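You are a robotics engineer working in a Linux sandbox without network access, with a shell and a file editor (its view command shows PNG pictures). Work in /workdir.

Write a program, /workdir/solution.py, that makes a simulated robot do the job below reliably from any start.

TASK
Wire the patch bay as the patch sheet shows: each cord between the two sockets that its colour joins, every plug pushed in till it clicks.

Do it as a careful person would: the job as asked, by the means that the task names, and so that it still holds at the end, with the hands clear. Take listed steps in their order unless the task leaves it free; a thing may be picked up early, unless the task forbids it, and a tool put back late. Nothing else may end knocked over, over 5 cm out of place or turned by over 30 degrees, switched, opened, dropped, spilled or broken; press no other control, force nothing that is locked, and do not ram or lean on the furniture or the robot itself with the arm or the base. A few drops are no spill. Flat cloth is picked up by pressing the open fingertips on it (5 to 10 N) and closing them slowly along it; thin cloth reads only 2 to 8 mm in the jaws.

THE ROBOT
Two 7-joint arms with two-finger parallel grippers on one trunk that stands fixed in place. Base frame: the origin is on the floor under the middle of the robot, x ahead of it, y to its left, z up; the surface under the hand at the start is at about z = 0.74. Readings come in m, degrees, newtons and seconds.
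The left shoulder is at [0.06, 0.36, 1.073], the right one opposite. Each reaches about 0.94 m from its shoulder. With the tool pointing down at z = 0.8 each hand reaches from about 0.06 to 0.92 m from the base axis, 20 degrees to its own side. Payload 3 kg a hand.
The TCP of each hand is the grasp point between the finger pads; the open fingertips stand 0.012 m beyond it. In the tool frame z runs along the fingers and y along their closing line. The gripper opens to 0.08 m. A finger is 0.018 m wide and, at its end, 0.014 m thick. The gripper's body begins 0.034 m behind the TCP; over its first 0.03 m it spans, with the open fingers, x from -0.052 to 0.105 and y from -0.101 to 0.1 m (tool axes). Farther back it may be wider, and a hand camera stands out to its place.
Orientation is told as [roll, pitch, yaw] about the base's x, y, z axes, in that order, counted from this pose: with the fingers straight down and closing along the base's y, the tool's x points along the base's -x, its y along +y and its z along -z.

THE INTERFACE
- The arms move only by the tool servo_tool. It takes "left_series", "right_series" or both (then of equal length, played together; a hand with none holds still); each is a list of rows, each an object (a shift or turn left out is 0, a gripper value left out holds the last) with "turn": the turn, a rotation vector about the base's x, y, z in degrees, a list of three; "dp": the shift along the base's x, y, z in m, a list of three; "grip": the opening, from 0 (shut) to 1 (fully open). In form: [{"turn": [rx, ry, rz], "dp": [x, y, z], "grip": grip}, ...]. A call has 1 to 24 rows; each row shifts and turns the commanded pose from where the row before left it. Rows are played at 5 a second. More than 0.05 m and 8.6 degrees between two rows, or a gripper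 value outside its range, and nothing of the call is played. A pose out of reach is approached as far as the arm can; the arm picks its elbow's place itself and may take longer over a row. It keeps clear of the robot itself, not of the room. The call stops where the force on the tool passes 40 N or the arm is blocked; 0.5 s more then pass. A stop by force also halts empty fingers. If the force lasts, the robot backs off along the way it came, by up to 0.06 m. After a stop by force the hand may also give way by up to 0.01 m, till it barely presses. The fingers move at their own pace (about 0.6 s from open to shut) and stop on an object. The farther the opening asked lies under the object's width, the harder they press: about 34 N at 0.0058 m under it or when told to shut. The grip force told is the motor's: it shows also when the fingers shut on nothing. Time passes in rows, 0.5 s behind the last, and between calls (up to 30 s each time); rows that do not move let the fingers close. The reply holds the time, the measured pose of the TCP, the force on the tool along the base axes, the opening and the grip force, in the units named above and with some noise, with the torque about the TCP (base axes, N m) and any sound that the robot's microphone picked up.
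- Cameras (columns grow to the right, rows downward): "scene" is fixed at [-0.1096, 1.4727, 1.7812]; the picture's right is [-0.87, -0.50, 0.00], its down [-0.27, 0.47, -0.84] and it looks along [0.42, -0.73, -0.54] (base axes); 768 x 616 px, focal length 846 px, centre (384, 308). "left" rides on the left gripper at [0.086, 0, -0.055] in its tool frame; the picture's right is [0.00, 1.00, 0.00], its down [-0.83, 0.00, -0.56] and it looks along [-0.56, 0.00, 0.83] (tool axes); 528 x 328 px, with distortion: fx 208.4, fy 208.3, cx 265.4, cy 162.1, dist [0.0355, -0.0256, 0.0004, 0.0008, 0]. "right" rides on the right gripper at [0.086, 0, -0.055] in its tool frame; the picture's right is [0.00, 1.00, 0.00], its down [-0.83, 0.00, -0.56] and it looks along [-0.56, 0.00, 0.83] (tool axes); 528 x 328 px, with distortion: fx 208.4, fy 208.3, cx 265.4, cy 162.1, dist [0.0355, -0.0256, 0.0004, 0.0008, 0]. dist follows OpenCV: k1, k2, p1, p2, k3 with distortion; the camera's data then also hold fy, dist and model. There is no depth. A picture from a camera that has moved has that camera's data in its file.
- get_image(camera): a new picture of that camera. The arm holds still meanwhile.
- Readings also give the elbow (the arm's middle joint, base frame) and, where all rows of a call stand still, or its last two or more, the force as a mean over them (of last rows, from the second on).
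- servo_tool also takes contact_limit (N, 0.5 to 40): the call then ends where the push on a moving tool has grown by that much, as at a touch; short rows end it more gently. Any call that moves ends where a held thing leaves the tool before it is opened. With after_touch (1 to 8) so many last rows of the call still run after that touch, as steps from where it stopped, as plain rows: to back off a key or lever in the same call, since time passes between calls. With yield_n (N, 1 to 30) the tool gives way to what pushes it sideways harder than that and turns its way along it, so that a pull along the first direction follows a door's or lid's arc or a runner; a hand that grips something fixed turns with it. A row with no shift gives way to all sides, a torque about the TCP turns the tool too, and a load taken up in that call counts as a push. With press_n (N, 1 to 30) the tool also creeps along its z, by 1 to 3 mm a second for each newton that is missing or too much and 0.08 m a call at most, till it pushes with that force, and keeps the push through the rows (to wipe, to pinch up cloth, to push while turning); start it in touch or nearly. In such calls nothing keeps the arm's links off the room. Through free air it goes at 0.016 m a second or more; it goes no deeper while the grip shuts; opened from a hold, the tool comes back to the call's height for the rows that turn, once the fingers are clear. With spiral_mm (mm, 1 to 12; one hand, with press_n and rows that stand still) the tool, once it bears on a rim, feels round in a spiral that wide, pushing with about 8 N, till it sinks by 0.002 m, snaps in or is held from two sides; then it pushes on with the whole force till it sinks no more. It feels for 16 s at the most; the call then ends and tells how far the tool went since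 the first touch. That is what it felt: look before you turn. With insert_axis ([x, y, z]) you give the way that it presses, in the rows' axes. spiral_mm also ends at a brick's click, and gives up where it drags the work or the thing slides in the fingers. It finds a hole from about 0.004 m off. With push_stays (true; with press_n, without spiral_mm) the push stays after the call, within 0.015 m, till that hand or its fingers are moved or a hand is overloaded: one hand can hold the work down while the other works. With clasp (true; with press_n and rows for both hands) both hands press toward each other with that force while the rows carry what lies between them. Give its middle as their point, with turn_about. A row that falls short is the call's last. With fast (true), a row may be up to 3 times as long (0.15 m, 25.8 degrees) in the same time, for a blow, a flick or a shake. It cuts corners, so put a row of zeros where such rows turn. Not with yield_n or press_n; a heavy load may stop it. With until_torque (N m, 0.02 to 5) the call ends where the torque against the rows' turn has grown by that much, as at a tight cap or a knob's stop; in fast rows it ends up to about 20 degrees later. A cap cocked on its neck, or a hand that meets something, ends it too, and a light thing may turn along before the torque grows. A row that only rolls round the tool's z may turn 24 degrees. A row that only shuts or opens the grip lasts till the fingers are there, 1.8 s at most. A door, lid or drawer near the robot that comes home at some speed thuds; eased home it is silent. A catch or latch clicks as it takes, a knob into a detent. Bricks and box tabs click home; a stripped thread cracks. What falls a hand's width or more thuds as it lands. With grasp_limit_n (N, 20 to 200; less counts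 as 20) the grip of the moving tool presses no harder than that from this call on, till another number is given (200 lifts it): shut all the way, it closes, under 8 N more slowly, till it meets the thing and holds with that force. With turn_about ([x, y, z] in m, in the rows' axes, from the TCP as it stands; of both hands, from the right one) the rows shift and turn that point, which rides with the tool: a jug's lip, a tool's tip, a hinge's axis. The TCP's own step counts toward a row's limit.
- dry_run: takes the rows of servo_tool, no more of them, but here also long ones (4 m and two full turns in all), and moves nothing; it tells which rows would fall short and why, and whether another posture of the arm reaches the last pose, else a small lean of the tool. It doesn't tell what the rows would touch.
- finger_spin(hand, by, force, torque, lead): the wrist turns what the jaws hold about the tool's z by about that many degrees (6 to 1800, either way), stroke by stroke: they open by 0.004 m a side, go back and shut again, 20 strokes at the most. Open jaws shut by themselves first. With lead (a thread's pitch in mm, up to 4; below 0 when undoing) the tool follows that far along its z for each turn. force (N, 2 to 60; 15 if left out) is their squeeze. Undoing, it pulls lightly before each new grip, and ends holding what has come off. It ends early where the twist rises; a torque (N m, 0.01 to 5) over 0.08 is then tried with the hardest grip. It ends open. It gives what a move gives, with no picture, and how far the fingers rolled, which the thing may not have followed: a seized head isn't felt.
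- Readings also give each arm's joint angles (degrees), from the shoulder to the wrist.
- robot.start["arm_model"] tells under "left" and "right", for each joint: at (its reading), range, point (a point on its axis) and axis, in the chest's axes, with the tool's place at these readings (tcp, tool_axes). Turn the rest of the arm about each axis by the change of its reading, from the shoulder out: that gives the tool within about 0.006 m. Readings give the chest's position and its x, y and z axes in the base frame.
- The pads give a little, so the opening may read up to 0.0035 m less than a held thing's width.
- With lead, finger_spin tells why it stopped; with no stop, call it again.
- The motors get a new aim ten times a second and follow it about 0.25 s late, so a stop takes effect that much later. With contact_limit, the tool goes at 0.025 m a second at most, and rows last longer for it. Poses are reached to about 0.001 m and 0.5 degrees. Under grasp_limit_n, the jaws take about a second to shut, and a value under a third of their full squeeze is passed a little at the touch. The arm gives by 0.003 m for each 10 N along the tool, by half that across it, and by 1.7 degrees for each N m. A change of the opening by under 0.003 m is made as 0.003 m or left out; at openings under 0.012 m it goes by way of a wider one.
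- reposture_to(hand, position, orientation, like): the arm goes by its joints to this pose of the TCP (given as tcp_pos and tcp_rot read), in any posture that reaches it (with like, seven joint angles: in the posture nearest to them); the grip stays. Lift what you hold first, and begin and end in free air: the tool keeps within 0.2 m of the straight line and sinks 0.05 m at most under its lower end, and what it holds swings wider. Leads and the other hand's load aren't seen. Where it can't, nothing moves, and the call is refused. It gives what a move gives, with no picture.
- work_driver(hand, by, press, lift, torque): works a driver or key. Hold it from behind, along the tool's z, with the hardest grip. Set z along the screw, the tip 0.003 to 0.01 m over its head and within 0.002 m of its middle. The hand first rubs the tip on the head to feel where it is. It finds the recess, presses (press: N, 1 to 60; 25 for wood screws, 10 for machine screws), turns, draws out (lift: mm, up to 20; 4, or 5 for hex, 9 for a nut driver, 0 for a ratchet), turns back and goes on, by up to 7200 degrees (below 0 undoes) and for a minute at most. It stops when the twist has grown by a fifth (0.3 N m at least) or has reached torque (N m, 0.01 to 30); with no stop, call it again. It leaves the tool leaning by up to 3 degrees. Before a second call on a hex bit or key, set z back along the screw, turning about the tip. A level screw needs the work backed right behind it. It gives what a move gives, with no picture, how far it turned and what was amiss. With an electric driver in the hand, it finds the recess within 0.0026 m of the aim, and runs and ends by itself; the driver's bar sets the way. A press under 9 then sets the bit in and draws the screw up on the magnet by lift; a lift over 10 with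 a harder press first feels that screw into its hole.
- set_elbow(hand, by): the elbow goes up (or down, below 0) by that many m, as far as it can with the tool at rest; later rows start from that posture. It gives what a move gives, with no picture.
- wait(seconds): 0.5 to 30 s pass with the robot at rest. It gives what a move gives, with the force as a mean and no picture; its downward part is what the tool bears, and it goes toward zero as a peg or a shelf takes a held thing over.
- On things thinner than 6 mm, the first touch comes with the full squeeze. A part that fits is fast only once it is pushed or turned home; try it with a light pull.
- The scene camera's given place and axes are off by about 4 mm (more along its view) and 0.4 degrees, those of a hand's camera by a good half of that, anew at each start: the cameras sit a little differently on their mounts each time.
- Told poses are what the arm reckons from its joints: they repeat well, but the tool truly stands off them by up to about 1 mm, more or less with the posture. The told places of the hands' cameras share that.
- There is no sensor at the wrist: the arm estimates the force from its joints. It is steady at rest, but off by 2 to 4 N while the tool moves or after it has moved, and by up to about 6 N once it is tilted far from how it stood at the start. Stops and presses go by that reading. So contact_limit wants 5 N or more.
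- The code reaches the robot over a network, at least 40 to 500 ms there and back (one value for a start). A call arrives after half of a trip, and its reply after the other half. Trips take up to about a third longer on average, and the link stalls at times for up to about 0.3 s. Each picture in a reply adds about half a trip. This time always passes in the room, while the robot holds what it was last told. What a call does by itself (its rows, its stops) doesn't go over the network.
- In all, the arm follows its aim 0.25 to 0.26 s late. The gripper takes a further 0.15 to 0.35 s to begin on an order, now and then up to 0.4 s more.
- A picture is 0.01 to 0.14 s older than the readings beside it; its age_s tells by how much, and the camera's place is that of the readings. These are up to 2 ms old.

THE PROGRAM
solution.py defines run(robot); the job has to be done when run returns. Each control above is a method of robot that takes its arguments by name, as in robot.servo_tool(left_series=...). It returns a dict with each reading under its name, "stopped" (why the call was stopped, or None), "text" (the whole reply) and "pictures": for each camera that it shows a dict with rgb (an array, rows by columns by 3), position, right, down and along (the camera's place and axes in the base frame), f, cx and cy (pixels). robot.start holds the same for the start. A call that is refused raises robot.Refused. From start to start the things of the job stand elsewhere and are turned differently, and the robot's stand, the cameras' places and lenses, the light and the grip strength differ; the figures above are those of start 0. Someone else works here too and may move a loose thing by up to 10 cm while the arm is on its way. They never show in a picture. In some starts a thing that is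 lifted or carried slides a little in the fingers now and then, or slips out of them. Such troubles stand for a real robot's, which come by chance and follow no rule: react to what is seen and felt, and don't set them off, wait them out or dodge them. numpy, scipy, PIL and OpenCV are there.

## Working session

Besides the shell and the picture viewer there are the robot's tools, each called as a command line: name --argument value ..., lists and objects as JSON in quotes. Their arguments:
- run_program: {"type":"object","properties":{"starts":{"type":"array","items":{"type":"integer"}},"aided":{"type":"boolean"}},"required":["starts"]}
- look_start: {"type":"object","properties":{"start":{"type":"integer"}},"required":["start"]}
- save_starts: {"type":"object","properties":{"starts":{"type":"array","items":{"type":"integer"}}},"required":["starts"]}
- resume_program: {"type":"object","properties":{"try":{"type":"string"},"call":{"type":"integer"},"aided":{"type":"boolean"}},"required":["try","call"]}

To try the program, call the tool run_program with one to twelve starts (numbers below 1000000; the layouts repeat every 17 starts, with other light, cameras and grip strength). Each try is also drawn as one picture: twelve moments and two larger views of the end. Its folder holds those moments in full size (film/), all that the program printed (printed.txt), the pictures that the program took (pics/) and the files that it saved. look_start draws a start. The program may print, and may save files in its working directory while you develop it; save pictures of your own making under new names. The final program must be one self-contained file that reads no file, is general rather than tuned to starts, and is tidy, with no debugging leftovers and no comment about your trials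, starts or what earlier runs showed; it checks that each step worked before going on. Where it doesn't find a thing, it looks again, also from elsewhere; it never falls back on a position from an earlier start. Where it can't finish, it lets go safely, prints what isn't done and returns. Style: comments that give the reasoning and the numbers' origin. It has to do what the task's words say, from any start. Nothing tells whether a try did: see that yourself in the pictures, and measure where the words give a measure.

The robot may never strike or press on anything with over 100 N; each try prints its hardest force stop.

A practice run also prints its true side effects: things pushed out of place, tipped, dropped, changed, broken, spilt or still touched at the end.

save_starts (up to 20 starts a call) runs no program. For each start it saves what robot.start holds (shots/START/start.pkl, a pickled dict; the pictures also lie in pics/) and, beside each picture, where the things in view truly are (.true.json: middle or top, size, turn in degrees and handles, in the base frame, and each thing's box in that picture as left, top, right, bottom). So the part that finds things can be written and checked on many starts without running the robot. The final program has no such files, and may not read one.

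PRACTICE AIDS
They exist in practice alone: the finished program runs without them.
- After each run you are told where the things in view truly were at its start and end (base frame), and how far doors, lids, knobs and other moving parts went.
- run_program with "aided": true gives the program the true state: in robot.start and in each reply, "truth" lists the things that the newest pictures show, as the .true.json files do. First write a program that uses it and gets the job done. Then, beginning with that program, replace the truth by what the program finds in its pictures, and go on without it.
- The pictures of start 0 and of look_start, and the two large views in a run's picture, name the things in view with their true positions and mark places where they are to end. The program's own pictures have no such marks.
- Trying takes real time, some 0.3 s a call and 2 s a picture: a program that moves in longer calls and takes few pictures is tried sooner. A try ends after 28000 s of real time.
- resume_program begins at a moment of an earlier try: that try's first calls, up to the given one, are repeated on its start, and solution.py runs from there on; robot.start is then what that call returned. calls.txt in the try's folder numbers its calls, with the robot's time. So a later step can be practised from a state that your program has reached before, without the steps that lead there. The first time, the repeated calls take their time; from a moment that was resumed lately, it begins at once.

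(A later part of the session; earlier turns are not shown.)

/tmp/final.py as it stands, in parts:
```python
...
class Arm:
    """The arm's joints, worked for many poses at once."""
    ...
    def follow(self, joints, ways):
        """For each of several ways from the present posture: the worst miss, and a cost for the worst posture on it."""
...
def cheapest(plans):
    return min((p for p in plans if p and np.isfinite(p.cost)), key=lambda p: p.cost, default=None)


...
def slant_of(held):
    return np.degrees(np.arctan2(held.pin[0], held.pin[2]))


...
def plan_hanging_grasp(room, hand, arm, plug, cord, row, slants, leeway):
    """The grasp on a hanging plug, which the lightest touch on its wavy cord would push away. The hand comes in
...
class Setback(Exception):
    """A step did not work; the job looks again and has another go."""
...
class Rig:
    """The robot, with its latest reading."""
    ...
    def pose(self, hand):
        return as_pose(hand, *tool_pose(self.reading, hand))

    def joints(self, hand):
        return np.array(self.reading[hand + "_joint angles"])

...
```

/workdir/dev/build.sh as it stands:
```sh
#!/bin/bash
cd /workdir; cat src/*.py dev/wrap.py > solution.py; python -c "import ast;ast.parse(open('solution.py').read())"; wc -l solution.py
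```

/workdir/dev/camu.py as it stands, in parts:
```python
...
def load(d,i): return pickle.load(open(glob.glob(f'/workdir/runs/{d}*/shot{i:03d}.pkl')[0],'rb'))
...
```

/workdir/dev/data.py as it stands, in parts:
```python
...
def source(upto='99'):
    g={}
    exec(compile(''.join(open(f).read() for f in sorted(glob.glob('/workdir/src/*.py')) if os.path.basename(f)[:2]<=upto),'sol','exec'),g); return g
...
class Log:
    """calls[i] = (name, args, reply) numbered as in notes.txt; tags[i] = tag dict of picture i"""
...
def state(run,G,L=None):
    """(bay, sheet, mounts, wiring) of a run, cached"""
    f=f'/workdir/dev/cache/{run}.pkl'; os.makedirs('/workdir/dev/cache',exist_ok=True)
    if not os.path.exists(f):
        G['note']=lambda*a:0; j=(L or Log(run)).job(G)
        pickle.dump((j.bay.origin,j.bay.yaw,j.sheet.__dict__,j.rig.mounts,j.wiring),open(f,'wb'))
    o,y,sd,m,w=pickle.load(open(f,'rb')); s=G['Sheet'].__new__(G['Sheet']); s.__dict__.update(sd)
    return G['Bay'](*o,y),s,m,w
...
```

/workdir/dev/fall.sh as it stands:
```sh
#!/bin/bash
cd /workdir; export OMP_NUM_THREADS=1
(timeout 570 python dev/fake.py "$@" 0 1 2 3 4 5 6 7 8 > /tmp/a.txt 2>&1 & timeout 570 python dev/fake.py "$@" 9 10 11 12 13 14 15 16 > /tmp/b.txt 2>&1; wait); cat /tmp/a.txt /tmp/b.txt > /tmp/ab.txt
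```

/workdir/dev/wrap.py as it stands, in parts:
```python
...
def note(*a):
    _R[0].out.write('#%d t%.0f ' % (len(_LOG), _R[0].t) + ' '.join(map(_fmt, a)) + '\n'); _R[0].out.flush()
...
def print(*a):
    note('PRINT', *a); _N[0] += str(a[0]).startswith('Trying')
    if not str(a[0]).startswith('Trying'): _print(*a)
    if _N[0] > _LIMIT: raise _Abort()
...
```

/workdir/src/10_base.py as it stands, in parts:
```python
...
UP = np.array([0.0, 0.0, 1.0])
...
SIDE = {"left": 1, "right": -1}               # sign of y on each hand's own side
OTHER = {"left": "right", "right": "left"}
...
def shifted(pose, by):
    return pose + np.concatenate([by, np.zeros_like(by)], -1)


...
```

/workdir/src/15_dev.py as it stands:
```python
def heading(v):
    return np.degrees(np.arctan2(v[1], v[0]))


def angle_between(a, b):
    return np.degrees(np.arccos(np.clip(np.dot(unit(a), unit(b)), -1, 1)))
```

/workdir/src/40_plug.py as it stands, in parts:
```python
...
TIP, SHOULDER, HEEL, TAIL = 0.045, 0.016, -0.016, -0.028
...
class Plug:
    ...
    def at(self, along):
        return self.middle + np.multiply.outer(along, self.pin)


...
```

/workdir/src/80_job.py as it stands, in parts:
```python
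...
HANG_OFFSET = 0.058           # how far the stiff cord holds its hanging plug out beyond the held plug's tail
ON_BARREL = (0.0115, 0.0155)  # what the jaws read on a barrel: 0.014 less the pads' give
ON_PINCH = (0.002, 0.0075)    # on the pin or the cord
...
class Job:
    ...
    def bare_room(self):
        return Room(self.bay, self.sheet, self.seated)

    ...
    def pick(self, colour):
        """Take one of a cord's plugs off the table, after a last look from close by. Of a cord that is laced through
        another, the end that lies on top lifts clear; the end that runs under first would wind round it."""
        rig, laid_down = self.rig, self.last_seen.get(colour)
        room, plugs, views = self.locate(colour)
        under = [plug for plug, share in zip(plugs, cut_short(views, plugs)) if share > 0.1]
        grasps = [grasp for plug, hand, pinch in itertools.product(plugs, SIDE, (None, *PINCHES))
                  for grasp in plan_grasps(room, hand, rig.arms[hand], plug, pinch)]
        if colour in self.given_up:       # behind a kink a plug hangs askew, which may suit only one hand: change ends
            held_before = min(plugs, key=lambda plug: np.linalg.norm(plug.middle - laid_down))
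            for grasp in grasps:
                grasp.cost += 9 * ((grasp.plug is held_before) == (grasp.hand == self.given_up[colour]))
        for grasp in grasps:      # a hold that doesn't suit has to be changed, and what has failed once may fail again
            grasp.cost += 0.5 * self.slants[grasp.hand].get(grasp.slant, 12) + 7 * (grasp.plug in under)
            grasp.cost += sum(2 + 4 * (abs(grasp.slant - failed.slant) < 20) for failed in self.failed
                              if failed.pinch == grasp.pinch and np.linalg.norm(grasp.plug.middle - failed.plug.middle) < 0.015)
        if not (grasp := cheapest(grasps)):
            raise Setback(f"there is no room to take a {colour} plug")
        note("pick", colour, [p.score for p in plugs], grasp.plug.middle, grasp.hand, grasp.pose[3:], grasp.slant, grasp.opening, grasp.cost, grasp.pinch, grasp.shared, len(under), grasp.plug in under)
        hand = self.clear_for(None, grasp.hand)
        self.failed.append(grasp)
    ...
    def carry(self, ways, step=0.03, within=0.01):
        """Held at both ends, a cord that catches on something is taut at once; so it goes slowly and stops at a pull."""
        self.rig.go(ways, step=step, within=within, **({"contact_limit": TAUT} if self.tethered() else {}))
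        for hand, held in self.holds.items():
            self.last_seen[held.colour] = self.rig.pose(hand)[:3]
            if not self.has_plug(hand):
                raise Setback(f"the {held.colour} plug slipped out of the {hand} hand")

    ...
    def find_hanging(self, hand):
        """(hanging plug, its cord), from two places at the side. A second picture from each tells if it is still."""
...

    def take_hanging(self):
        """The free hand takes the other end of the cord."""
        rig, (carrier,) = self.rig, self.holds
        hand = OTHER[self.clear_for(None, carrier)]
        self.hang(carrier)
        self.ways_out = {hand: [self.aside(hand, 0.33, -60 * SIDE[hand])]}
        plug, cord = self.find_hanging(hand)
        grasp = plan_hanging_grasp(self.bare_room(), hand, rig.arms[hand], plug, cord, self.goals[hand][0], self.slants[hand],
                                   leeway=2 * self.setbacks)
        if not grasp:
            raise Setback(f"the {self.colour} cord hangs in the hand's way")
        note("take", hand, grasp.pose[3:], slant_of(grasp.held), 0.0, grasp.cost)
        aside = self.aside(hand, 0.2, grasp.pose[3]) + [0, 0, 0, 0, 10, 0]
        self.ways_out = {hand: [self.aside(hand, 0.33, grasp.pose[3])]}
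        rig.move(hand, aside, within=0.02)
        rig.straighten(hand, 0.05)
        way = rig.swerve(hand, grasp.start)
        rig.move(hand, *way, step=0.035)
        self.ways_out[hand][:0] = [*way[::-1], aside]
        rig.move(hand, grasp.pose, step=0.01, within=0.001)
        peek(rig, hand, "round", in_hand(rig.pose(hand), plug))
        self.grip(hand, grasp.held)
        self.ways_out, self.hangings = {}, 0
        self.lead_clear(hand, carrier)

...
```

```bash
cd /workdir; cat src/50_arm.py; sed -n 240,268p src/80_job.py; grep -n "def find_hanging_white" -A32 src/40_plug.py
```

```text
# ---------------------------------------------------------------------------
# What the arm can reach, and what the hand would touch
# ---------------------------------------------------------------------------

REST = np.array([0.0, -10.0, 0.0, 135.0, 0.0, 55.0, 0.0])    # joint angles with the hand ahead of its shoulder


class Arm:
    """The arm's joints, worked for many poses at once."""

    def __init__(self, start, hand):
        model, chest = start["arm_model"][hand], np.array(start["chest axes"])
        self.zero = np.array(model["at"])
        self.low, self.high = np.array(model["range"]).T
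        self.points = start["chest position"] + np.array(model["point"]) @ chest
        self.joint_axes = unit(np.array(model["axis"]) @ chest)
        self.tcp, self.tool = tool_pose(start, hand)
        _, _, tcp, tool = self.forward(REST[None])
        self.rest_pose = as_pose(hand, tcp[0], tool[0])

    def forward(self, joints):
        rotation, offset = np.tile(np.eye(3), (len(joints), 1, 1)), np.zeros((len(joints), 3))
        points, axes = [], []
        for point, axis, angle in zip(self.points, self.joint_axes, np.radians(joints - self.zero).T):
            points.append(rotation @ point + offset)
            axes.append(rotation @ axis)
            rotation = rotation @ Rotation.from_rotvec(angle[:, None] * axis).as_matrix()
            offset = points[-1] - rotation @ point
        return np.stack(points, 1), np.stack(axes, 1), rotation @ self.tcp + offset, rotation @ self.tool

    def towards(self, joints, goals, pull=0.0):
        """One step of the least joint motion, as the arm takes it. Returns joint angles, their places and the miss in m."""
        points, axes, tcp, tool = self.forward(joints)
        twist = Rotation.from_matrix(tool_axes(goals[:, 3:]) @ tool.transpose(0, 2, 1)).as_rotvec()
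        error = np.c_[goals[:, :3] - tcp, 0.3 * twist]            # a radian counts as 0.3 m
        jacobian = np.concatenate([np.cross(axes, tcp[:, None] - points), 0.3 * axes], 2)
        inverse = jacobian @ np.linalg.inv(jacobian.transpose(0, 2, 1) @ jacobian + 2e-4 * np.eye(6))
        to_rest = pull * np.radians(REST - joints)
        step = to_rest + np.einsum("nji,ni->nj", inverse, error - np.einsum("nj,nji->ni", to_rest, jacobian))
        return np.clip(joints + np.clip(np.degrees(step), -20, 20), self.low, self.high), points, np.linalg.norm(error, axis=1)

    def postures(self, poses):
        """The plain posture for each pose, reached straight from rest."""
        joints = np.tile(REST, (len(poses), 1))
        for share in np.r_[np.linspace(0, 1, 13)[1:], np.ones(8)]:
            joints, points, miss = self.towards(joints, self.rest_pose + share * (poses - self.rest_pose), 0.1 * (share < 1))
        return joints, points, miss

    def cramp(self, joints):
        """0 for an easy posture, growing near the joints' limits."""
        margin = np.minimum(joints - self.low, self.high - joints)
        margin[:, 3] = np.minimum(margin[:, 3], joints[:, 3] - 35)        # the elbow is straight at 27 degrees
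        return (np.maximum(1 - margin / 25, 0) ** 2).sum(1) * 4

    def strain(self, poses):
        """A cost for each pose, infinite where it is out of reach or the wrist's bulk would come down on the bay."""
        joints, points, miss = self.postures(poses)
        cost = self.cramp(joints) + (joints[:, 4] / 100) ** 2
        return np.where((miss < 0.003) & (points[:, 4, 2] > BAY_TOP + 0.085), cost, np.inf)

    def follow(self, joints, ways):
        """For each of several ways from the present posture: the worst miss, and a cost for the worst posture on it."""
        joints, worst_miss, worst = np.tile(joints, (len(ways), 1)), 0, 0
        stops = np.swapaxes(ways, 0, 1)
        for goals in np.concatenate([np.linspace(here, goal, 16) for here, goal in zip(stops, stops[1:])]):
            joints, _, miss = self.towards(self.towards(joints, goals)[0], goals)
            worst_miss = np.maximum(worst_miss, miss)
            worst = np.maximum(worst, self.cramp(joints) + np.clip(1 - joints[:, 5] / 12, 0, 2) ** 2)
        return worst_miss, worst + 5 * (joints[:, 5] < 0)


def box(x, y, z, tilt=0):
    """A part of the hand from its extents in the tool frame; each has its mirror image in y."""
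    low, high = np.array([x, y, z]).T
    return (low + high) / 2, (high - low) / 2, turn([0, 1, 0], tilt)


def hand_boxes(opening):
    """The fingertips first. From the data sheet, and from touching the table at several tilts."""
    gap = opening / 2
    return [box((-0.009, 0.009), (gap, gap + 0.0145), (-0.008, 0.012)),
            box((-0.0095, 0.0095), (gap + 0.005, gap + 0.021), (-0.018, -0.008)),
            box((-0.0105, 0.0105), (gap + 0.008, gap + 0.027), (-0.036, -0.018)),
            box((-0.02, 0.02), (0, 0.102), (-0.1, -0.034)),                       # body
            box((-0.029, 0.029), (0, 0.05), (-0.11, -0.065)),                     # where it thickens to its mount
            box((-0.052, 0), (0, 0.018), (-0.08, -0.043)),                        # the block opposite the camera
            box((0.081, 0.105), (0, 0.013), (-0.078, -0.053), tilt=-34),          # camera
            box((0.02, 0.09), (0, 0.007), (-0.089, -0.079), tilt=-20),            # its bracket
            box((-0.04, 0.04), (0, 0.092), (-0.155, -0.108)),                     # guide handle and cable
            box((-0.046, 0.046), (0, 0.046), (-0.26, -0.1))]                      # wrist


def in_tool(poses, points):
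    """Coordinates of every point in the tool frame of every pose."""
    return ((points - poses[:, None, :3]) @ tool_axes(poses[:, 3:])).astype(np.float32)


def distances(local, boxes):
    """Distance of tool-frame points from the nearest of the boxes."""
    local = np.stack([local[..., 0], np.abs(local[..., 1]), local[..., 2]], -1)
    nearest = np.full(local.shape[:-1], np.inf, np.float32)
    for middle, half, axes in boxes:
        beyond = np.abs((local - middle.astype(np.float32)) @ axes.astype(np.float32)) - half.astype(np.float32)
        np.maximum(beyond, 0, out=beyond)
        np.minimum(nearest, np.einsum("...i,...i", beyond, beyond), out=nearest)
    return np.sqrt(nearest)


def lowest_point(poses, boxes):
    corners = np.concatenate([middle + (grid(*[(-1, 1)] * 3).reshape(-1, 3) * half) @ axes.T
                              for middle, half, axes in boxes])
    corners = np.r_[corners, corners * [1, -1, 1]]
    return poses[:, 2] + (tool_axes(poses[:, 3:])[:, 2] @ corners.T).min(1)


def arch(first, second):
    """Points 0.01 m apart on a cord between two seated plugs: it stands up as half an ellipse, 0.16 m high."""
    angles = np.linspace(0, np.pi, 37)[:, None]
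    return (first + second) / 2 + np.cos(angles) * (first - second) / 2 + (SEATED_HEIGHT + 0.16 * np.sin(angles)) * UP


class Room:
    """Rigid things that the hand must keep off, and loose ones that it had better not brush."""

    def __init__(self, bay, sheet, seated, loose=(), cords=()):
        case = grid(np.linspace(-1, 1, 14), np.linspace(-1, 1, 38), [0]).reshape(-1, 3) * [*BAY_HALF, 0]
        rim = case[(np.abs(case[:, :2]) > BAY_HALF - 1e-4).any(1)]
        face = grid([0], np.linspace(-1, 1, 22) * SHEET_HALF_WIDTH, np.linspace(*SHEET_SPAN, 16)).reshape(-1, 3)
        brackets = [(x, y * (BAY_HALF[1] + 0.01), -0.04) for x in (-0.012, 0.012) for y in (1, -1)]
        gland = [(BAY_HALF[0] + x, -0.135, -0.025) for x in (0.01, 0.03)]         # where the bay's own cable leaves
        parts = [(bay.world(np.r_[case, rim - 0.015 * UP, rim - 0.03 * UP]), 0), (sheet.world(face), 0.012),
                 (bay.world(brackets), 0.012), (bay.world(gland), 0.018)]
        parts += [(bay.socket(s) + np.outer(np.arange(0.005, SEATED_HEIGHT + 0.002, 0.008), UP), BARREL) for s in seated]
        self.rigid = np.concatenate([points for points, _ in parts])
        self.radii = np.concatenate([np.full(len(points), radius) for points, radius in parts])
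        self.arches = np.concatenate([np.zeros((0, 3))] + [arch(bay.socket(a), bay.socket(b)) for a, b in
                                                           itertools.combinations(seated, 2) if seated[a] == seated[b]])
        self.bay, self.loose, self.cords = bay, loose, dict(cords)

    def clearance(self, poses, opening):
        """Least distance of the hand from anything rigid; the fingertips may go down to the table."""
        boxes = hand_boxes(opening)
        near = np.linalg.norm(self.rigid - poses[:, :3].mean(0), axis=1) < 0.3 + np.ptp(poses[:, :3], axis=0).max()
        gaps = distances(in_tool(poses, self.rigid[near]), boxes) - self.radii[near]
        return np.minimum(gaps.min(1, initial=1), lowest_point(poses, boxes[1:]) - TABLE)

    def brushing(self, poses, opening, besides=None):
        """A cost for the cords and loose plugs that the hand would push aside."""
        boxes = hand_boxes(opening)
        # An arch gives way easily at its top, less so just over a plug.
        depth = np.maximum(1 - distances(in_tool(poses, self.arches), boxes) / 0.01, 0)
        cost = depth @ (0.015 / (self.arches[:, 2] - BAY_TOP - SEATED_HEIGHT + 0.02))
        soft = np.concatenate([np.zeros((0, 3)), *self.cords.values()])
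        soft = soft[np.linalg.norm(soft - poses[:, :3].mean(0), axis=1) < 0.25]
        if besides:
            soft = soft[off_axis(soft, besides) > 0.012]
        cost += 0.3 * np.sqrt((distances(in_tool(poses, soft), boxes) < 0.003).sum(1))
        for plug in self.loose:
            if not besides or np.linalg.norm(plug.middle - besides.middle) > 0.008:
                gaps = distances(in_tool(poses, plug.at(np.linspace(HEEL, TIP, 9))), boxes)
                cost += (np.maximum(np.r_[[BARREL] * 5, [PIN] * 4] + 0.003 - gaps, 0).max(1) / 0.0025) ** 2
        return cost

    def has_plug(self, hand):
        return self.rig.width(hand) > 0.7 * self.widths[hand]

    def plugged(self):
        """The hands whose end of the cord is in."""
        return [hand for hand, socket in self.goals.items() if socket in self.seated]

    def tethered(self):
        return len(self.holds) + len(self.plugged()) == 2

    def carry(self, ways, step=0.03, within=0.01):
        """Held at both ends, a cord that catches on something is taut at once; so it goes slowly and stops at a pull."""
        self.rig.go(ways, step=step, within=within, **({"contact_limit": TAUT} if self.tethered() else {}))
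        for hand, held in self.holds.items():
            self.last_seen[held.colour] = self.rig.pose(hand)[:3]
            if not self.has_plug(hand):
                raise Setback(f"the {held.colour} plug slipped out of the {hand} hand")

    def station(self, taker):
        """The spot on the table over which a hand takes a hanging plug: clear of the bay by that hand's bulk."""
        x, y, _ = self.bay.origin
        x = min(x - (0.2 if self.goals[taker][0] == BACK else 0.15), 0.47)
        return np.array([x, y / 2 + 0.03 * SIDE[OTHER[taker]], TABLE])

    def aside(self, taker, distance, yaw):
        """A pose beside the station, where the hand can turn about without its camera meeting the cord."""
        return np.r_[self.station(taker) + [-0.02, distance * SIDE[taker], 0.13], yaw, 0, 0]

234:def find_hanging_white(views, spot):
235-    """Hanging, a white barrel is as grey as the table. What shows is its dark pin and the lit rim of its heel."""
236-    maps = []
237-    for view in views:
238-        ratio = cv2.GaussianBlur(view.grey, (0, 0), 0.6) / np.maximum(local_median(view.grey, 25), 0.6)
239-        plain = view.known * (1 - view.coloured) * (ndimage.minimum_filter(local_median(view.grey, 15), 9) > 0.65)
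240-        maps.append([np.float32(plain * np.clip(x, 0, 1)) for x in ((0.9 - ratio) / 0.35, (ratio - 1.03) / 0.25)])
241-        view.evidence["white"] = np.float32(plain * np.clip(np.abs(ratio - 1) / 0.1 - 0.5, -0.5, 0.4))    # its faint cord
242-
243-    def score(poses):
244-        middles, pins, total = poses[:, None, :3], unit(poses[:, None, 3:]), 0
245-        for view, (dark, light) in zip(views, maps):
246-            sight = unit(middles - view.place)
247-            across = unit(np.cross(pins, sight))
248-            near = np.cross(pins, across)
249-            hidden = BARREL * np.abs((sight * pins).sum(2) / (sight * near).sum(2))[..., None]    # by the barrel's rim
250-            root, tip = middles + (SHOULDER + hidden) * pins, middles + TIP * pins
251-            bar = root + np.linspace(0.1, 0.9, 6)[:, None] * (tip - root)
252-            around = [bar + 1.6 * PIN * across, bar - 1.6 * PIN * across, root - 0.002 * pins, tip + 0.003 * pins]
253-            arc = np.radians(np.linspace(-80, 80, 7))[:, None]
254-            rim = middles + HEEL * pins + 0.0062 * (np.cos(arc) * near + np.sin(arc) * across)
255-            total = total + view.look_up(dark, bar).mean(1) - sum(view.look_up(dark, p).mean(1) for p in around) / 3
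256-            total = total + (view.look_up(light, rim) - view.look_up(light, rim + 0.004 * pins)).mean(1)
257-        return total / (1.5 * len(views))
258-
259-    # Where both pictures are dark the pin may be. Behind a kink in the cord it hangs up to 65 degrees off plumb.
260-    points = spot + grid(*[np.arange(-0.09, 0.09, 0.003)] * 2, np.arange(-0.055, 0.06, 0.003))
261-    darkness = np.min([view.look_up(cv2.GaussianBlur(dark, (0, 0), 2), points) for view, (dark, _) in zip(views, maps)], 0)
262-    peaks = np.where(darkness == ndimage.maximum_filter(darkness, 7), darkness, 0)
263-    pins, fits = np.tile(sphere(3000)[:870], (5, 1)), []
264-    for point in points.reshape(-1, 3)[np.argsort(-peaks.ravel())[:5]]:
265-        poses = np.c_[point - np.repeat(np.linspace(0.027, 0.043, 5), 870)[:, None] * pins, pins]
266-        fits.append(climb(score, poses[score(poses).argmax()], np.repeat([0.0015, 0.04], 3)))
```

```bash
cd /workdir; cp -r src old/src_029b; python - <<'E'
import re
p='src/80_job.py'; s=open(p).read()
s=s.replace('''        plug, cord = self.find_hanging(hand)
        grasp = plan_hanging_grasp(self.bare_room(), hand, rig.arms[hand], plug, cord, self.goals[hand][0], self.slants[hand],
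                                   leeway=2 * self.setbacks)
        if not grasp:
            raise Setback(f"the {self.colour} cord hangs in the hand's way")
        note("take", hand, grasp.pose[3:], slant_of(grasp.held), 0.0, grasp.cost)
''','''        plug, cord = self.find_hanging(hand)
        if not (grasp := cheapest(self.plan_catch(hand, plug, cord, hoist) for hoist in HOISTS)):
            raise Setback(f"the {self.colour} cord hangs in the hand's way")
        note("take", hand, grasp.pose[3:], slant_of(grasp.held), grasp.hoist, grasp.cost)
        if grasp.hoist:
            self.carry({carrier: [shifted(rig.pose(carrier), grasp.hoist * UP)]}, step=0.0015, within=0.001)
            plug.middle = plug.middle + grasp.hoist * UP  # dev
''')
s=s.replace('''    def take_hanging(self):
''','''    def plan_catch(self, hand, plug, cord, hoist):
        """The grasp on the hanging plug once the other hand has gone up by `hoist`; None if there is none."""
        rig, carrier = self.rig, OTHER[hand]
        way = [rig.pose(carrier), shifted(rig.pose(carrier), hoist * UP)]
        if hoist and rig.arms[carrier].follow(rig.joints(carrier), [way])[0] > 0.002:
            return None
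        grasp = plan_hanging_grasp(self.bare_room(), hand, rig.arms[hand], Plug(plug.colour, plug.middle + hoist * UP, plug.pin),
                                   cord + hoist * UP, self.goals[hand][0], self.slants[hand], leeway=2 * self.setbacks)
        if grasp:
            grasp.hoist, grasp.cost = hoist, grasp.cost + 50 * hoist
        return grasp

    def take_hanging(self):
''')
s=s.replace('''ON_BARREL = (''','''HOISTS = (0, 0.05, 0.1)       # a plug that hangs askew is lifted, or the hand that takes it would meet the table
ON_BARREL = (''',1)
s=s.replace('''        if colour in self.given_up:       # behind a kink a plug hangs askew, which may suit only one hand: change ends
            held_before = min(plugs, key=lambda plug: np.linalg.norm(plug.middle - laid_down))
            for grasp in grasps:
                grasp.cost += 9 * ((grasp.plug is held_before) == (grasp.hand == self.given_up[colour]))
''','''        if colour in self.given_up:       # behind a kink a plug hangs askew: let the other end hang, or else change hands
            held_before = min(plugs, key=lambda plug: np.linalg.norm(plug.middle - laid_down))
            for grasp in grasps:
                grasp.cost += 9 * (grasp.plug is held_before) * (1 + (grasp.hand == self.given_up[colour]))
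''')
open(p,'w').write(s)
E
cat > dev/htest6.py <<'E'
from data import *
G=source(); G['note']=lambda*a:0; globals().update({k:v for k,v in G.items() if not k.startswith('__')})
C=sum([pickle.load(open(f,'rb')) for f in sorted(glob.glob('/workdir/dev/cache/hang_*.pkl'))],[])
logs={}; n=0; ch=0
for c in C:
    if c['run'] not in logs: logs={c['run']:Log(c['run'])}
    L=logs[c['run']]
    bay,sheet,_,_=state(c['run'],G,L); hand=c['hand']
    j=Job.__new__(Job); j.bay,j.sheet,j.seated=bay,sheet,c['seated']; j.setbacks=c['sb']; j.goals={hand:(c['row'],0)}; j.slants={hand:c['slants']}
    j.rig=Rig.__new__(Rig); j.rig.arms={h:Arm(c['start'],h) for h in SIDE}; j.rig.reading=L.calls[c['i']-1][2]
    plug=Plug(c['colour'],c['middle'],c['pin'])
    P=[j.plan_catch(hand,plug,c['cord'],h) for h in HOISTS]; g=cheapest(P); n+=1
    o=OTHER[hand]; w=[j.rig.pose(o),shifted(j.rig.pose(o),.1*UP)]; m=j.rig.arms[o].follow(j.rig.joints(o),[w])
    if not c['ok'] or not g or g.hoist or m[0]>.002:
        print(c['run'][4:],c['i'],c['ok'],hand[0],c['row'],'tilt %.0f az %4.0f tip %.3f'%(angle_between(plug.pin,-UP),SIDE[hand]*heading(plug.pin),plug.at(TIP)[2]),' '.join('%4.1f'%p.cost if p else '  - ' for p in P),g and np.round(g.pose[3:]),np.round(j.rig.pose(o),2),np.round(m[0],4),np.round(m[1],1))
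print(n)
E
cd dev; time python htest6.py
```

```text
Traceback (most recent call last):
  File "/workdir/dev/htest6.py", line 12, in <module>
    P=[j.plan_catch(hand,plug,c['cord'],h) for h in HOISTS]; g=cheapest(P); n+=1
       ~~~~~~~~~~~~^^^^^^^^^^^^^^^^^^^^^^^
  File "sol", line 1643, in plan_catch
  File "sol", line 1158, in pose
  File "sol", line 60, in tool_pose
KeyError: 'left_tcp_rot'

real	0m0.506s
user	0m0.601s
sys	0m0.075s
```

```bash
cd /workdir; cat dev/data.py | head -70; cat dev/wrap.py
```

```text
import pickle,glob,os,sys
import numpy as np, cv2
np.set_printoptions(precision=4,suppress=True,linewidth=170)
def source(upto='99'):
    g={}
    exec(compile(''.join(open(f).read() for f in sorted(glob.glob('/workdir/src/*.py')) if os.path.basename(f)[:2]<=upto),'sol','exec'),g); return g
from scipy.spatial.transform import Rotation
def survey(s,G):
    d=glob.glob(f'/workdir/runs/00[67]_start{s}')[0]; out=[]
    st=pickle.load(open(f'/workdir/shots/{s}/start.pkl','rb'))
    for f in sorted(glob.glob(d+'/shot*.pkl')):
        p=pickle.load(open(f,'rb')); h=p['cam']
        v0=G['View'](st['pictures'][h],h,st,np.zeros(6)); v=G['View'](p,h,st,np.zeros(6))
        T=v.axes.T@v0.axes@v0.tool; t=v.place+v.axes.T@v0.axes@(v0.tcp-v0.place)
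        rd={h+'_tcp_pos':t,h+'_tcp_rot':Rotation.from_matrix(T@G['FINGERS_DOWN']).as_euler('xyz',degrees=True),h+'_gripper_width':0.08}
        v=G['View'](p,h,rd,np.zeros(6)); v.tag=p['tag']; v.truth=p['read']['truth']; out.append(v)
    return out
def save(name,rgb): cv2.imwrite('/workdir/v/'+name+'.png',np.clip(rgb,0,255).astype(np.uint8)[:,:,::-1])
def tile(ims,cols):
    ims=list(ims)
    while len(ims)%cols: ims.append(np.zeros_like(ims[0]))
    return np.vstack([np.hstack(ims[i:i+cols]) for i in range(0,len(ims),cols)])
class Log:
    """calls[i] = (name, args, reply) numbered as in notes.txt; tags[i] = tag dict of picture i"""
    def __init__(s,run):
        s.dir=glob.glob(f'/workdir/runs/{run}*')[0]; s.calls=[]; s.tags={}
        with open(s.dir+'/log.pkl','rb') as f:
            while True:
                try: c=pickle.load(f)
                except Exception: break
                if c[0]=='tag': s.tags[len(s.calls)-1]=c[1]
                else: s.calls.append(c)
    def pic(s,i):
        c,p=next(iter(s.calls[i][2]['pictures'].items())); return c,dict(p,rgb=cv2.imdecode(p['rgb'],1))
    def pics(s,a=1,b=10**6): return [i for i in range(max(a,1),min(b+1,len(s.calls))) if s.calls[i][0]=='get_image']
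    def reading(s,i):
        while 'left_tcp_pos' not in s.calls[i][2]: i-=1
        return s.calls[i][2]
    def view(s,i,G,mounts=None):
        c,p=s.pic(i); return G['View'](p,c,s.reading(i),mounts[c] if mounts else np.zeros(6))
    def job(s,G):
        """replay the survey"""
        class Fake:
            start=s.calls[0][2]; Refused=KeyError; n=0
            def __getattr__(f,name):
                def call(**k):
                    f.n+=1; nm,a,r=s.calls[f.n]
                    assert nm==name,(f.n,nm,name)
                    return dict(r,pictures={c:dict(p,rgb=cv2.imdecode(p['rgb'],1)) for c,p in r['pictures'].items()})
                return call
            def tag(f,*a): pass
        j=G['Job'](Fake()); j.survey(); return j
def bulk(G,arm,q):
    """spheres (centres, radii, names) of forearm and wrist"""
    P,A,tcp,T=[x[0] for x in arm.forward(np.asarray(q,float)[None])]
    el,w=P[3],P[5]; f=A[4]*np.sign(A[4]@(w-el)); z=T[:,2]; a7=tcp+z*((w-tcp)@z)
    C=[w-f*t for t in np.linspace(.2,.38,5)]+[w-f*t+A[5]*.085 for t in np.linspace(0,.2,7)]+[w+A[5]*t for t in (.04,0.0)]+[(w+a7)/2,a7-z*.01,a7+z*.04]
    return np.array(C),np.array([.06]*5+list(np.linspace(.066,.04,7))+[.055]*2+[.05,.048,.064]),['fore']*5+['plate']*7+['wrist']*5,tcp,T
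def arm_gap(G,arms,q,w):
    B={h:bulk(G,arms[h],q[h]) for h in arms}; best=(9,'')
    d=np.linalg.norm(B['left'][0][:,None]-B['right'][0],axis=2)-B['left'][1][:,None]-B['right'][1]; best=(d.min(),'arms')
    for h,o in(('left','right'),('right','left')):
        C,R,N,_,_=B[h]; boxes=G['hand_boxes'](w[o])
        d=G['distances']((C-B[o][3])@B[o][4],boxes)-R; best=min(best,(d.min(),h[0]+N[d.argmin()]))
        pts=np.concatenate([m+(G['grid']((-1,1),(-1,0,1),(-1,1)).reshape(-1,3)*hf)@ax.T for m,hf,ax in G['hand_boxes'](w[h])]); pts=np.r_[pts,pts*[1,-1,1]]
        best=min(best,(G['distances']((pts@B[h][4].T+B[h][3]-B[o][3])@B[o][4],boxes).min(),'hands'))
    return best
def state(run,G,L=None):
    """(bay, sheet, mounts, wiring) of a run, cached"""
    f=f'/workdir/dev/cache/{run}.pkl'; os.makedirs('/workdir/dev/cache',exist_ok=True)


# ---- development wrapper (not part of the final program) ----
import pickle as _pk, time as _time, traceback as _tb
np.set_printoptions(precision=4, suppress=True, linewidth=250)
_LOG = []; _R = [None]
def _fmt(x):
    if isinstance(x, (float, np.floating)): return '%.3g' % x
    if isinstance(x, np.ndarray): return '[' + ' '.join('%.4f' % v if abs(v) < 1 else '%.1f' % v for v in x.ravel()) + ']'
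    if isinstance(x, (list, tuple)): return '(' + ', '.join(map(_fmt, x)) + ')'
    return str(x)
def note(*a):
    _R[0].out.write('#%d t%.0f ' % (len(_LOG), _R[0].t) + ' '.join(map(_fmt, a)) + '\n'); _R[0].out.flush()
def tag(rig, hand, tag, held):
    rig.robot.tag(tag, held); r = rig.robot.last
    if 'truth' in r:
        tcp, T = tool_pose(rig.reading, hand); mine = tcp + T @ held.at(0.008); A = np.c_[held.pin, [0, 1, 0], np.cross([0, 1, 0], held.pin)]
        for t in r['truth']:
            if t['name'] == held.colour + ' cord plug' and np.linalg.norm(mine - t['centre']) < .025:
                note('  true', tag, np.round((t['centre'] - mine) @ T @ A * 1e3, 1), t.get('tilt'), round(angle_between(T @ held.pin, -UP)))
def truth(rig, colour, spot):
    for t in rig.robot.last.get('truth', []):
        if t['name'] == colour + ' cord plug' and np.linalg.norm(spot - t['centre']) < .15: note('  is', np.array(t['centre']) - spot, t.get('tilt'))
def peek(rig, hand, name, held):
    rig.picture(hand); tag(rig, hand, name, held)
    if name == 'hover': scene(rig)
def scene(rig): rig.robot.get_image(camera="scene")
_LIMIT = 24; _N = [0]
class _Abort(Exception): pass
class _Rec:
    def __init__(s, robot):
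        s.robot, s.start, s.Refused, s.t = robot, robot.start, robot.Refused, 0
        s.out = open('notes.txt', 'w'); s.f = open('log.pkl', 'wb'); _pk.dump(('start', {}, dict(robot.start)), s.f)
    def tag(s, tag, held): _pk.dump(('tag', dict(tag=tag, colour=held.colour, middle=held.middle, pin=held.pin), {}), s.f); s.f.flush()
    def __getattr__(s, name):
        def call(**k):
            r = s.last = getattr(s.robot, name)(**k); _LOG.append(name); s.t = r.get('time', s.t)
            if s.t > 4200: raise _Abort()
            d = dict(r); d.pop('text', None) if name != 'dry_run' else None
            d['pictures'] = {c: dict(p, rgb=cv2.imencode('.png', p['rgb'])[1]) for c, p in r.get('pictures', {}).items()}
            _pk.dump((name, k, d), s.f); s.f.flush()
            if name == 'servo_tool' and (r['stopped'] or r.get('heard')) and 'press_n' not in k and not (k.get('contact_limit') in (8, 28, 31) and 'as much as' in str(r['stopped'])): note('  stop/sound', r['stopped'], r.get('heard'))
            return r
        return call
_run = run; _print = print
def print(*a):
    note('PRINT', *a); _N[0] += str(a[0]).startswith('Trying')
    if not str(a[0]).startswith('Trying'): _print(*a)
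    if _N[0] > _LIMIT: raise _Abort()
def run(robot):
    _R[0] = _Rec(robot); t = _time.time()
    try: _run(_R[0])
    except _Abort: _print('aborted')
    except Exception: note(_tb.format_exc()); raise
    finally: note('real %.0f s' % (_time.time() - t))
```

```bash
cd /workdir/dev; sed -i "s/j.rig.reading=L.calls\[c\['i'\]-1\]\[2\]/j.rig.reading=L.reading(c['i']-1)/" htest6.py; time python htest6.py
```

```text
start104 542 False l 0 tilt 25 az -128 tip 0.752   -    -   8.8 [83. 82. 24.] [  0.34  -0.01   1.17 186.3   -5.8    0.2 ] [0.0001] [0.]
start104 563 False l 0 tilt 24 az -105 tip 0.752   -   5.4  7.9 [74. 82. -1.] [  0.34  -0.04   1.17 209.6   -5.9   -0.1 ] [0.0001] [0.]
start104 584 False l 0 tilt 25 az -143 tip 0.751   -    -  15.0 [59. 82. 32.] [  0.34   0.01   1.17 172.5   -5.9    0.2 ] [0.0001] [0.]
start104 605 False l 0 tilt 25 az -120 tip 0.752   -   6.7  7.6 [59. 83. -1.] [  0.34  -0.02   1.17 195.4   -5.8    0.1 ] [0.0001] [0.]
start104 653 False l 0 tilt 25 az -171 tip 0.747   -    -  16.0 [94. 72. 53.] [  0.34   0.02   1.17 158.2   -5.8   -0.1 ] [0.0001] [0.]
start104 674 False l 0 tilt 25 az -149 tip 0.748   -    -  22.0 [91. 75. 68.] [  0.33  -0.01   1.17 181.4   -5.6   -0.4 ] [0.0001] [0.]
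start104 695 False l 0 tilt 25 az -126 tip 0.747   -    -   8.2 [79. 82. 20.] [  0.34  -0.04   1.17 204.3   -6.3    0.1 ] [0.0001] [0.]
start104 716 False l 0 tilt 25 az -162 tip 0.746   -    -  23.3 [94. 70. 74.] [  0.34   0.01   1.17 167.3   -5.9    0.  ] [0.0001] [0.]
start103 124 False r 0 tilt 37 az   94 tip 0.793   -    -    -  None [  0.46   0.16   1.17 -89.7  -10.    -0.1 ] [0.0001] [0.]
start103 146 False r 0 tilt 35 az   57 tip 0.788   -    -    -  None [  0.41   0.15   1.17 -52.7  -10.     0.2 ] [0.0001] [0.]
start116 114 False l 0 tilt 15 az  173 tip 0.763   -   6.2  8.6 [99. 57. 28.] [  0.33  -0.06   1.17 186.7  -14.6    0.2 ] [0.0001] [0.]
start116 135 False l 0 tilt 15 az -165 tip 0.764   -   5.7  8.2 [52. 80. 22.] [  0.35  -0.09   1.17 209.5  -14.3    0.  ] [0.0001] [0.]
start116 252 False r 0 tilt 33 az  133 tip 0.782   -   9.9 12.3 [-100.   45.  -47.] [   0.35    0.05    1.17 -215.1    -6.      0.2 ] [0.0001] [0.]
start118 137 False r 0 tilt 37 az   31 tip 0.786   -    -    -  None [  0.46   0.11   1.17 -89.9  -29.2    0.  ] [0.0001] [0.]
start108 140 False r 0 tilt 26 az   30 tip 0.779   -    -    -  None [   0.35    0.07    1.17 -215.     -5.6     0.2 ] [0.0001] [0.]
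start108 380 False r 0 tilt 28 az -153 tip 0.762   -    -    -  None [   0.34    0.01    1.17 -163.6   -14.3     0.3 ] [0.0001] [0.]
start108 401 False r 0 tilt 29 az -130 tip 0.763   -    -    -  None [   0.34    0.04    1.17 -186.6   -13.9    -0.2 ] [0.0001] [0.]
start108 421 False r 0 tilt 29 az -108 tip 0.760   -   5.9  8.4 [-97.  86. -22.] [   0.34    0.07    1.17 -209.9   -14.1     0.  ] [0.0001] [0.]
start108 442 False r 0 tilt 28 az -146 tip 0.759   -    -  13.8 [-94.  83. -50.] [   0.33    0.02    1.17 -172.4   -13.8     0.1 ] [0.0001] [0.]
start108 562 False r 0 tilt 30 az -144 tip 0.775   -    -  17.2 [-53.  85. -43.] [   0.33    0.03    1.17 -181.4    10.2     0.2 ] [0.0001] [0.]
start108 582 False r 0 tilt 30 az -120 tip 0.775   -   5.4  7.5 [-56.  88.   4.] [   0.33    0.06    1.17 -204.4    10.2     0.  ] [0.0001] [0.]
start108 603 False r 0 tilt 30 az -157 tip 0.775   -    -  15.8 [-84.  86. -55.] [   0.33    0.01    1.17 -166.9     9.6     0.3 ] [0.0001] [0.]
start108 623 False r 0 tilt 30 az -135 tip 0.773   -    -   7.7 [-47.  88.  -2.] [   0.33    0.04    1.17 -190.6    10.2     0.  ] [0.0001] [0.]
start108 769 False r 0 tilt 27 az -137 tip 0.774   -   6.8  7.7 [-54.  85.  -9.] [   0.34    0.05    1.17 -198.8    -6.1     0.3 ] [0.0001] [0.]
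start108 790 False r 0 tilt 27 az -174 tip 0.774   -    -  12.3 [-49.  83. -35.] [   0.34    0.01    1.17 -161.4    -6.2    -0.  ] [0.0001] [0.]
start108 811 False r 0 tilt 28 az -150 tip 0.774   -  11.4 12.8 [-100.   81.  -57.] [   0.34    0.04    1.17 -184.6    -6.3     0.1 ] [0.0001] [0.]
start108 831 False r 0 tilt 28 az -128 tip 0.772   -    -  13.0 [-85.  84. -43.] [   0.34    0.06    1.17 -207.6    -6.1    -0.2 ] [0.0001] [0.]
start108 951 False r 0 tilt 27 az  174 tip 0.780   -    -  13.6 [-96.  65. -57.] [   0.34    0.      1.17 -156.6    -6.3    -0.1 ] [0.0001] [0.]
start108 973 False r 0 tilt 28 az -159 tip 0.779   -    -  12.1 [-70.  84. -41.] [   0.33    0.03    1.17 -179.4    -6.3    -0.3 ] [0.0001] [0.]
start108 993 False r 0 tilt 28 az -137 tip 0.780   -    -   8.1 [-58.  86. -14.] [   0.34    0.06    1.17 -202.3    -6.4     0.1 ] [0.0001] [0.]
start110 150 False r 0 tilt 33 az   39 tip 0.791   -    -    -  None [   0.4     0.02    1.17 -215.     -6.5     0.  ] [0.0001] [0.]
start117 210 False r 0 tilt 30 az   37 tip 0.770   -    -    -  None [   0.34    0.05    1.17 -177.8   -14.1    -0.1 ] [0.0001] [0.]
start119 53 False l 0 tilt 27 az   34 tip 0.786   -    -    -  None [  0.4   -0.02   1.17 214.9   -6.2    0.1 ] [0.0001] [0.]
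217
real	1m36.475s
user	1m35.597s
sys	0m0.647s
```

```bash
cd /workdir; bash dev/build.sh; time GAP=0.005 bash dev/fall.sh -f 0.12 >/dev/null 2>&1; tail -40 /tmp/ab.txt | cut -c1-200
```

```text
2067 solution.py
      blue r take_hanging/find_hanging gap rplate -1.030 357 [ 0.46 -0.13  0.97] [110 -25   0] [  48   -6  -25  143   32   46 -110]
      blue l take_hanging gap lplate -0.996 295 [0.42 0.02 0.84] [-140   43    7] [ 40  19  14 134 -72  52 -29]
      blue l take_hanging gap arms -1.027 295 [ 0.41 -0.03  0.83] [-140   57    9] [ 49  29  15 125 -76  68 -23]
      blue l take_hanging/grip/set_opening gap arms -0.998 297 [ 0.47 -0.02  0.82] [-140   64   10] [ 48  35  10 120 -85  70 -23]
      blue l recover/set_opening gap arms -0.998 298 [ 0.47 -0.02  0.82] [-140   64   10] [ 48  35  10 120 -85  70 -23]
      blue l recover gap arms -1.029 299 [ 0.41 -0.02  0.84] [-140   55    9] [ 47  27  15 127 -76  66 -24]
      blue l recover gap lplate -0.995 299 [0.42 0.02 0.84] [-140   43    6] [ 38  19  15 135 -72  51 -30]
      blue r take_hanging gap rplate -1.002 361 [ 0.41 -0.16  0.86] [-78  24  -1] [ 14   1  13 155  53  30  56]
      white l take_hanging/lead_clear gap rplate -0.996 419 [0.33 0.04 1.16] [-215  -14    0] [  50  -17   -1  121    3   89 -166]
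      yellow l plug_in_first/insert/push_home touch -0.000 540 [0.64 0.06 0.8 ] [67 46  0] [21 46 -4 95 59 62 45]
      yellow l plug_in_first/insert/release/set_opening touch -0.000 541 [0.64 0.06 0.8 ] [67 46  0] [21 46 -4 95 59 62 45]
      red r take_hanging miss 0.020 598 [ 0.43 -0.17  0.86] [181  18   2] [  21    2    0  157  -57    9 -105]
      orange r plug_in_first/insert/release gap rplate -0.998 740 [ 0.65 -0.32  0.88] [-67 -10   0] [ 35  25 -30 121   5  35  71]
    160 blue Trying again: the left hand did not arrive (the held thing left the tool).
    177 blue Trying again: the right hand did not arrive (the held thing left the tool).
    277 white Trying again: the right hand missed the white plug.
    401 red Trying again: the right hand missed the red plug.
    415 red Trying again: the left hand did not arrive (the held thing left the tool).
    532 orange All cords are wired.
== 15: calls 532 sim 1848 cpu 32
      blue l take_hanging miss 0.017 204 [0.43 0.16 0.86] [-181   24    3] [  31    7  -12  150 -101    4  -62]
      white r take_hanging/find_hanging gap rplate -1.010 295 [ 0.45 -0.09  0.96] [103 -25   0] [  49   -6  -19  145   37   39 -102]
      white r take_hanging gap rplate -1.032 298 [ 0.43 -0.04  0.85] [-40  26 -14] [ 24  22  11 125  20  57  57]
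      white r take_hanging/grip/set_opening gap rplate -1.005 300 [0.39 0.07 0.8 ] [-40  43 -28] [28 45 16 97 22 78 60]
      white l take_hanging/lead_clear gap rplate -1.040 301 [ 0.29 -0.    1.15] [-178  -14    0] [  46  -19    6  126   13   82 -130]
      white r take_hanging/lead_clear gap rplate -1.025 302 [0.4  0.07 0.81] [-44  45 -26] [ 25  42  17 102  26  74  58]
      orange l take_hanging/straighten elbow 1.000 496 [0.44 0.19 0.87] [-145   10    0] [ 115    2  -91  156  -21   20 -102]
    26 green Trying again: the right hand missed the green plug.
    66 green Trying again: the left hand did not arrive (taut).
    314 red Trying again: the right hand missed the red plug.
    398 orange Trying again: the left hand did not arrive (taut).
    459 orange All cords are wired.
== 16: calls 459 sim 1657 cpu 27
      white l pick/travel q7 -209.000 194 [0.52 0.4  1.03] [-216  -24   -2] [   4    0   -3  124  -15   76 -209]
      white l pick/travel miss 0.020 194 [0.52 0.4  1.03] [-216  -24   -2] [   4    0   -3  124  -15   76 -209]
      white l pick q7 -205.475 198 [0.52 0.4  0.82] [-220  -24    0] [   3   22   -4  130  -19   48 -205]
      orange l take_hanging gap arms -1.035 424 [ 0.41 -0.    0.84] [-142   54    8] [ 45  24  15 131 -78  63 -24]
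      orange l take_hanging/grip/set_opening gap arms -1.014 426 [0.47 0.01 0.81] [-142   61    9] [ 45  32  11 125 -87  66 -22]
      orange l take_hanging/lead_clear gap arms -1.018 427 [0.47 0.02 0.82] [-146   60    8] [ 44  29  11 128 -90  64 -22]
      orange r take_hanging/lead_clear gap arms -1.011 427 [ 0.54 -0.06  1.16] [-27 -28   0] [  2  -7  35 117 -25  58  75]
real	5m19.877s
user	10m21.829s
sys	0m0.928s
```

```bash
cd /workdir; grep -c "All cords are wired" /tmp/ab.txt; grep -E "Not wired|Traceback|Error" /tmp/ab.txt; grep "^==" /tmp/ab.txt | tr '\n' ';'; tail -5 solution.py
```

```text
17
== 0: calls 614 sim 2144 cpu 34;== 1: calls 470 sim 1679 cpu 29;== 2: calls 471 sim 1738 cpu 30;== 3: calls 907 sim 3431 cpu 60;== 4: calls 497 sim 1790 cpu 31;== 5: calls 608 sim 2156 cpu 39;== 6: calls 400 sim 1479 cpu 26;== 7: calls 566 sim 1984 cpu 36;== 8: calls 590 sim 2155 cpu 34;== 9: calls 626 sim 2300 cpu 36;== 10: calls 655 sim 2304 cpu 40;== 11: calls 686 sim 2444 cpu 44;== 12: calls 599 sim 2188 cpu 39;== 13: calls 632 sim 2318 cpu 41;== 14: calls 764 sim 2694 cpu 47;== 15: calls 532 sim 1848 cpu 32;== 16: calls 459 sim 1657 cpu 27;    _R[0] = _Rec(robot); t = _time.time()
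    try: _run(_R[0])
    except _Abort: _print('aborted')
    except Exception: note(_tb.format_exc()); raise
    finally: note('real %.0f s' % (_time.time() - t))
```

run_program --starts '[104,108]'

```text
start 104: the program ran to its end; ended at 2407 s after 909 calls; force stops 0; side effects: none; picture: runs/030_start104/film.png
truly, at the start (base frame, m): green patch cord middle [0.558, 0.333, 0.745]; green cord plug middle [0.434, 0.291, 0.747], turned 100.0 degrees; green cord plug middle [0.435, 0.332, 0.747], turned 100.0 degrees; red patch cord middle [0.656, 0.411, 0.752]; red cord plug middle [0.53, 0.4, 0.747], turned -83.0 degrees; red cord plug middle [0.536, 0.443, 0.747], turned -107.0 degrees; white patch cord middle [0.516, 0.396, 0.745]; white cord plug middle [0.39, 0.413, 0.747], turned -105.0 degrees; white cord plug middle [0.402, 0.453, 0.747], turned -107.0 degrees; blue patch cord middle [0.51, -0.158, 0.743]; blue cord plug middle [0.384, -0.14, 0.747], turned -108.0 degrees; blue cord plug middle [0.396, -0.1, 0.747], turned 73.0 degrees; orange patch cord middle [0.604, -0.231, 0.743]; orange cord plug middle [0.493, -0.294, 0.747], turned -70.0 degrees; orange cord plug middle [0.478, -0.255, 0.747], turned 111.0 degrees; yellow patch cord middle [0.751, -0.37, 0.743]
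truly, at the end (base frame, m): green patch cord middle [0.61, 0.023, 0.919]; green cord plug middle [0.638, 0.071, 0.796], turned -99.0 degrees; green cord plug middle [0.582, -0.015, 0.796], turned 60.0 degrees; red patch cord middle [0.644, 0.134, 0.904]; red cord plug middle [0.582, 0.114, 0.796], turned -39.0 degrees; red cord plug middle [0.638, 0.201, 0.796], turned 177.0 degrees; white patch cord middle [0.664, -0.078, 0.852]; white cord plug middle [0.582, -0.101, 0.796], turned 2.0 degrees; white cord plug middle [0.638, -0.015, 0.796], turned 172.0 degrees; blue patch cord middle [0.663, 0.116, 0.876]; blue cord plug middle [0.638, 0.028, 0.796], turned 76.0 degrees; blue cord plug middle [0.582, 0.157, 0.796], turned -27.0 degrees; orange patch cord middle [0.611, -0.032, 0.918]; orange cord plug middle [0.638, -0.101, 0.796], turned 92.0 degrees; orange cord plug middle [0.582, 0.028, 0.796], turned -58.0 degrees; yellow patch cord middle [0.664, 0.172, 0.88]
All cords are wired.

start 108: the program ran to its end; ended at 2931 s after 992 calls; force stops 0; side effects: none; picture: runs/030_start108/film.png
truly, at the start (base frame, m): green patch cord middle [0.536, 0.275, 0.743]; green cord plug middle [0.431, 0.207, 0.747], turned 118.0 degrees; green cord plug middle [0.411, 0.244, 0.747], turned -63.0 degrees; red patch cord middle [0.732, 0.34, 0.743]; red cord plug middle [0.605, 0.327, 0.747], turned -94.0 degrees; red cord plug middle [0.608, 0.369, 0.747], turned 87.0 degrees; white patch cord middle [0.567, 0.421, 0.743]; white cord plug middle [0.464, 0.346, 0.747], turned 117.0 degrees; white cord plug middle [0.445, 0.383, 0.747], turned -64.0 degrees; blue patch cord middle [0.499, -0.164, 0.743]; blue cord plug middle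 [0.405, -0.157, 0.747], turned -68.0 degrees; blue cord plug middle [0.389, -0.118, 0.747], turned 112.0 degrees; orange patch cord middle [0.59, -0.401, 0.743]; orange cord plug middle [0.466, -0.371, 0.747], turned -114.0 degrees; orange cord plug middle [0.482, -0.332, 0.747], turned 67.0 degrees; yellow patch cord middle [0.723, -0.461, 0.743]
truly, at the end (base frame, m): green patch cord middle [0.659, -0.023, 0.871]; green cord plug middle [0.582, -0.064, 0.796], turned -25.0 degrees; green cord plug middle [0.638, 0.021, 0.796], turned -153.0 degrees; red patch cord middle [0.577, 0.14, 0.838]; red cord plug middle [0.638, 0.151, 0.796], turned -8.0 degrees; red cord plug middle [0.582, 0.064, 0.796], turned 102.0 degrees; white patch cord middle [0.637, -0.116, 0.913]; white cord plug middle [0.582, -0.151, 0.796], turned 29.0 degrees; white cord plug middle [0.638, -0.065, 0.796], turned -136.0 degrees; blue patch cord middle [0.66, 0.037, 0.885]; blue cord plug middle [0.638, -0.022, 0.796], turned 118.0 degrees; blue cord plug middle [0.582, 0.107, 0.796], turned 30.0 degrees; orange patch cord middle [0.571, -0.104, 0.9]; orange cord plug middle [0.582, -0.022, 0.796], turned -68.0 degrees; orange cord plug middle [0.638, -0.151, 0.796], turned 103.0 degrees; yellow patch cord middle [0.609, 0.091, 0.909]
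All cords are wired.
```

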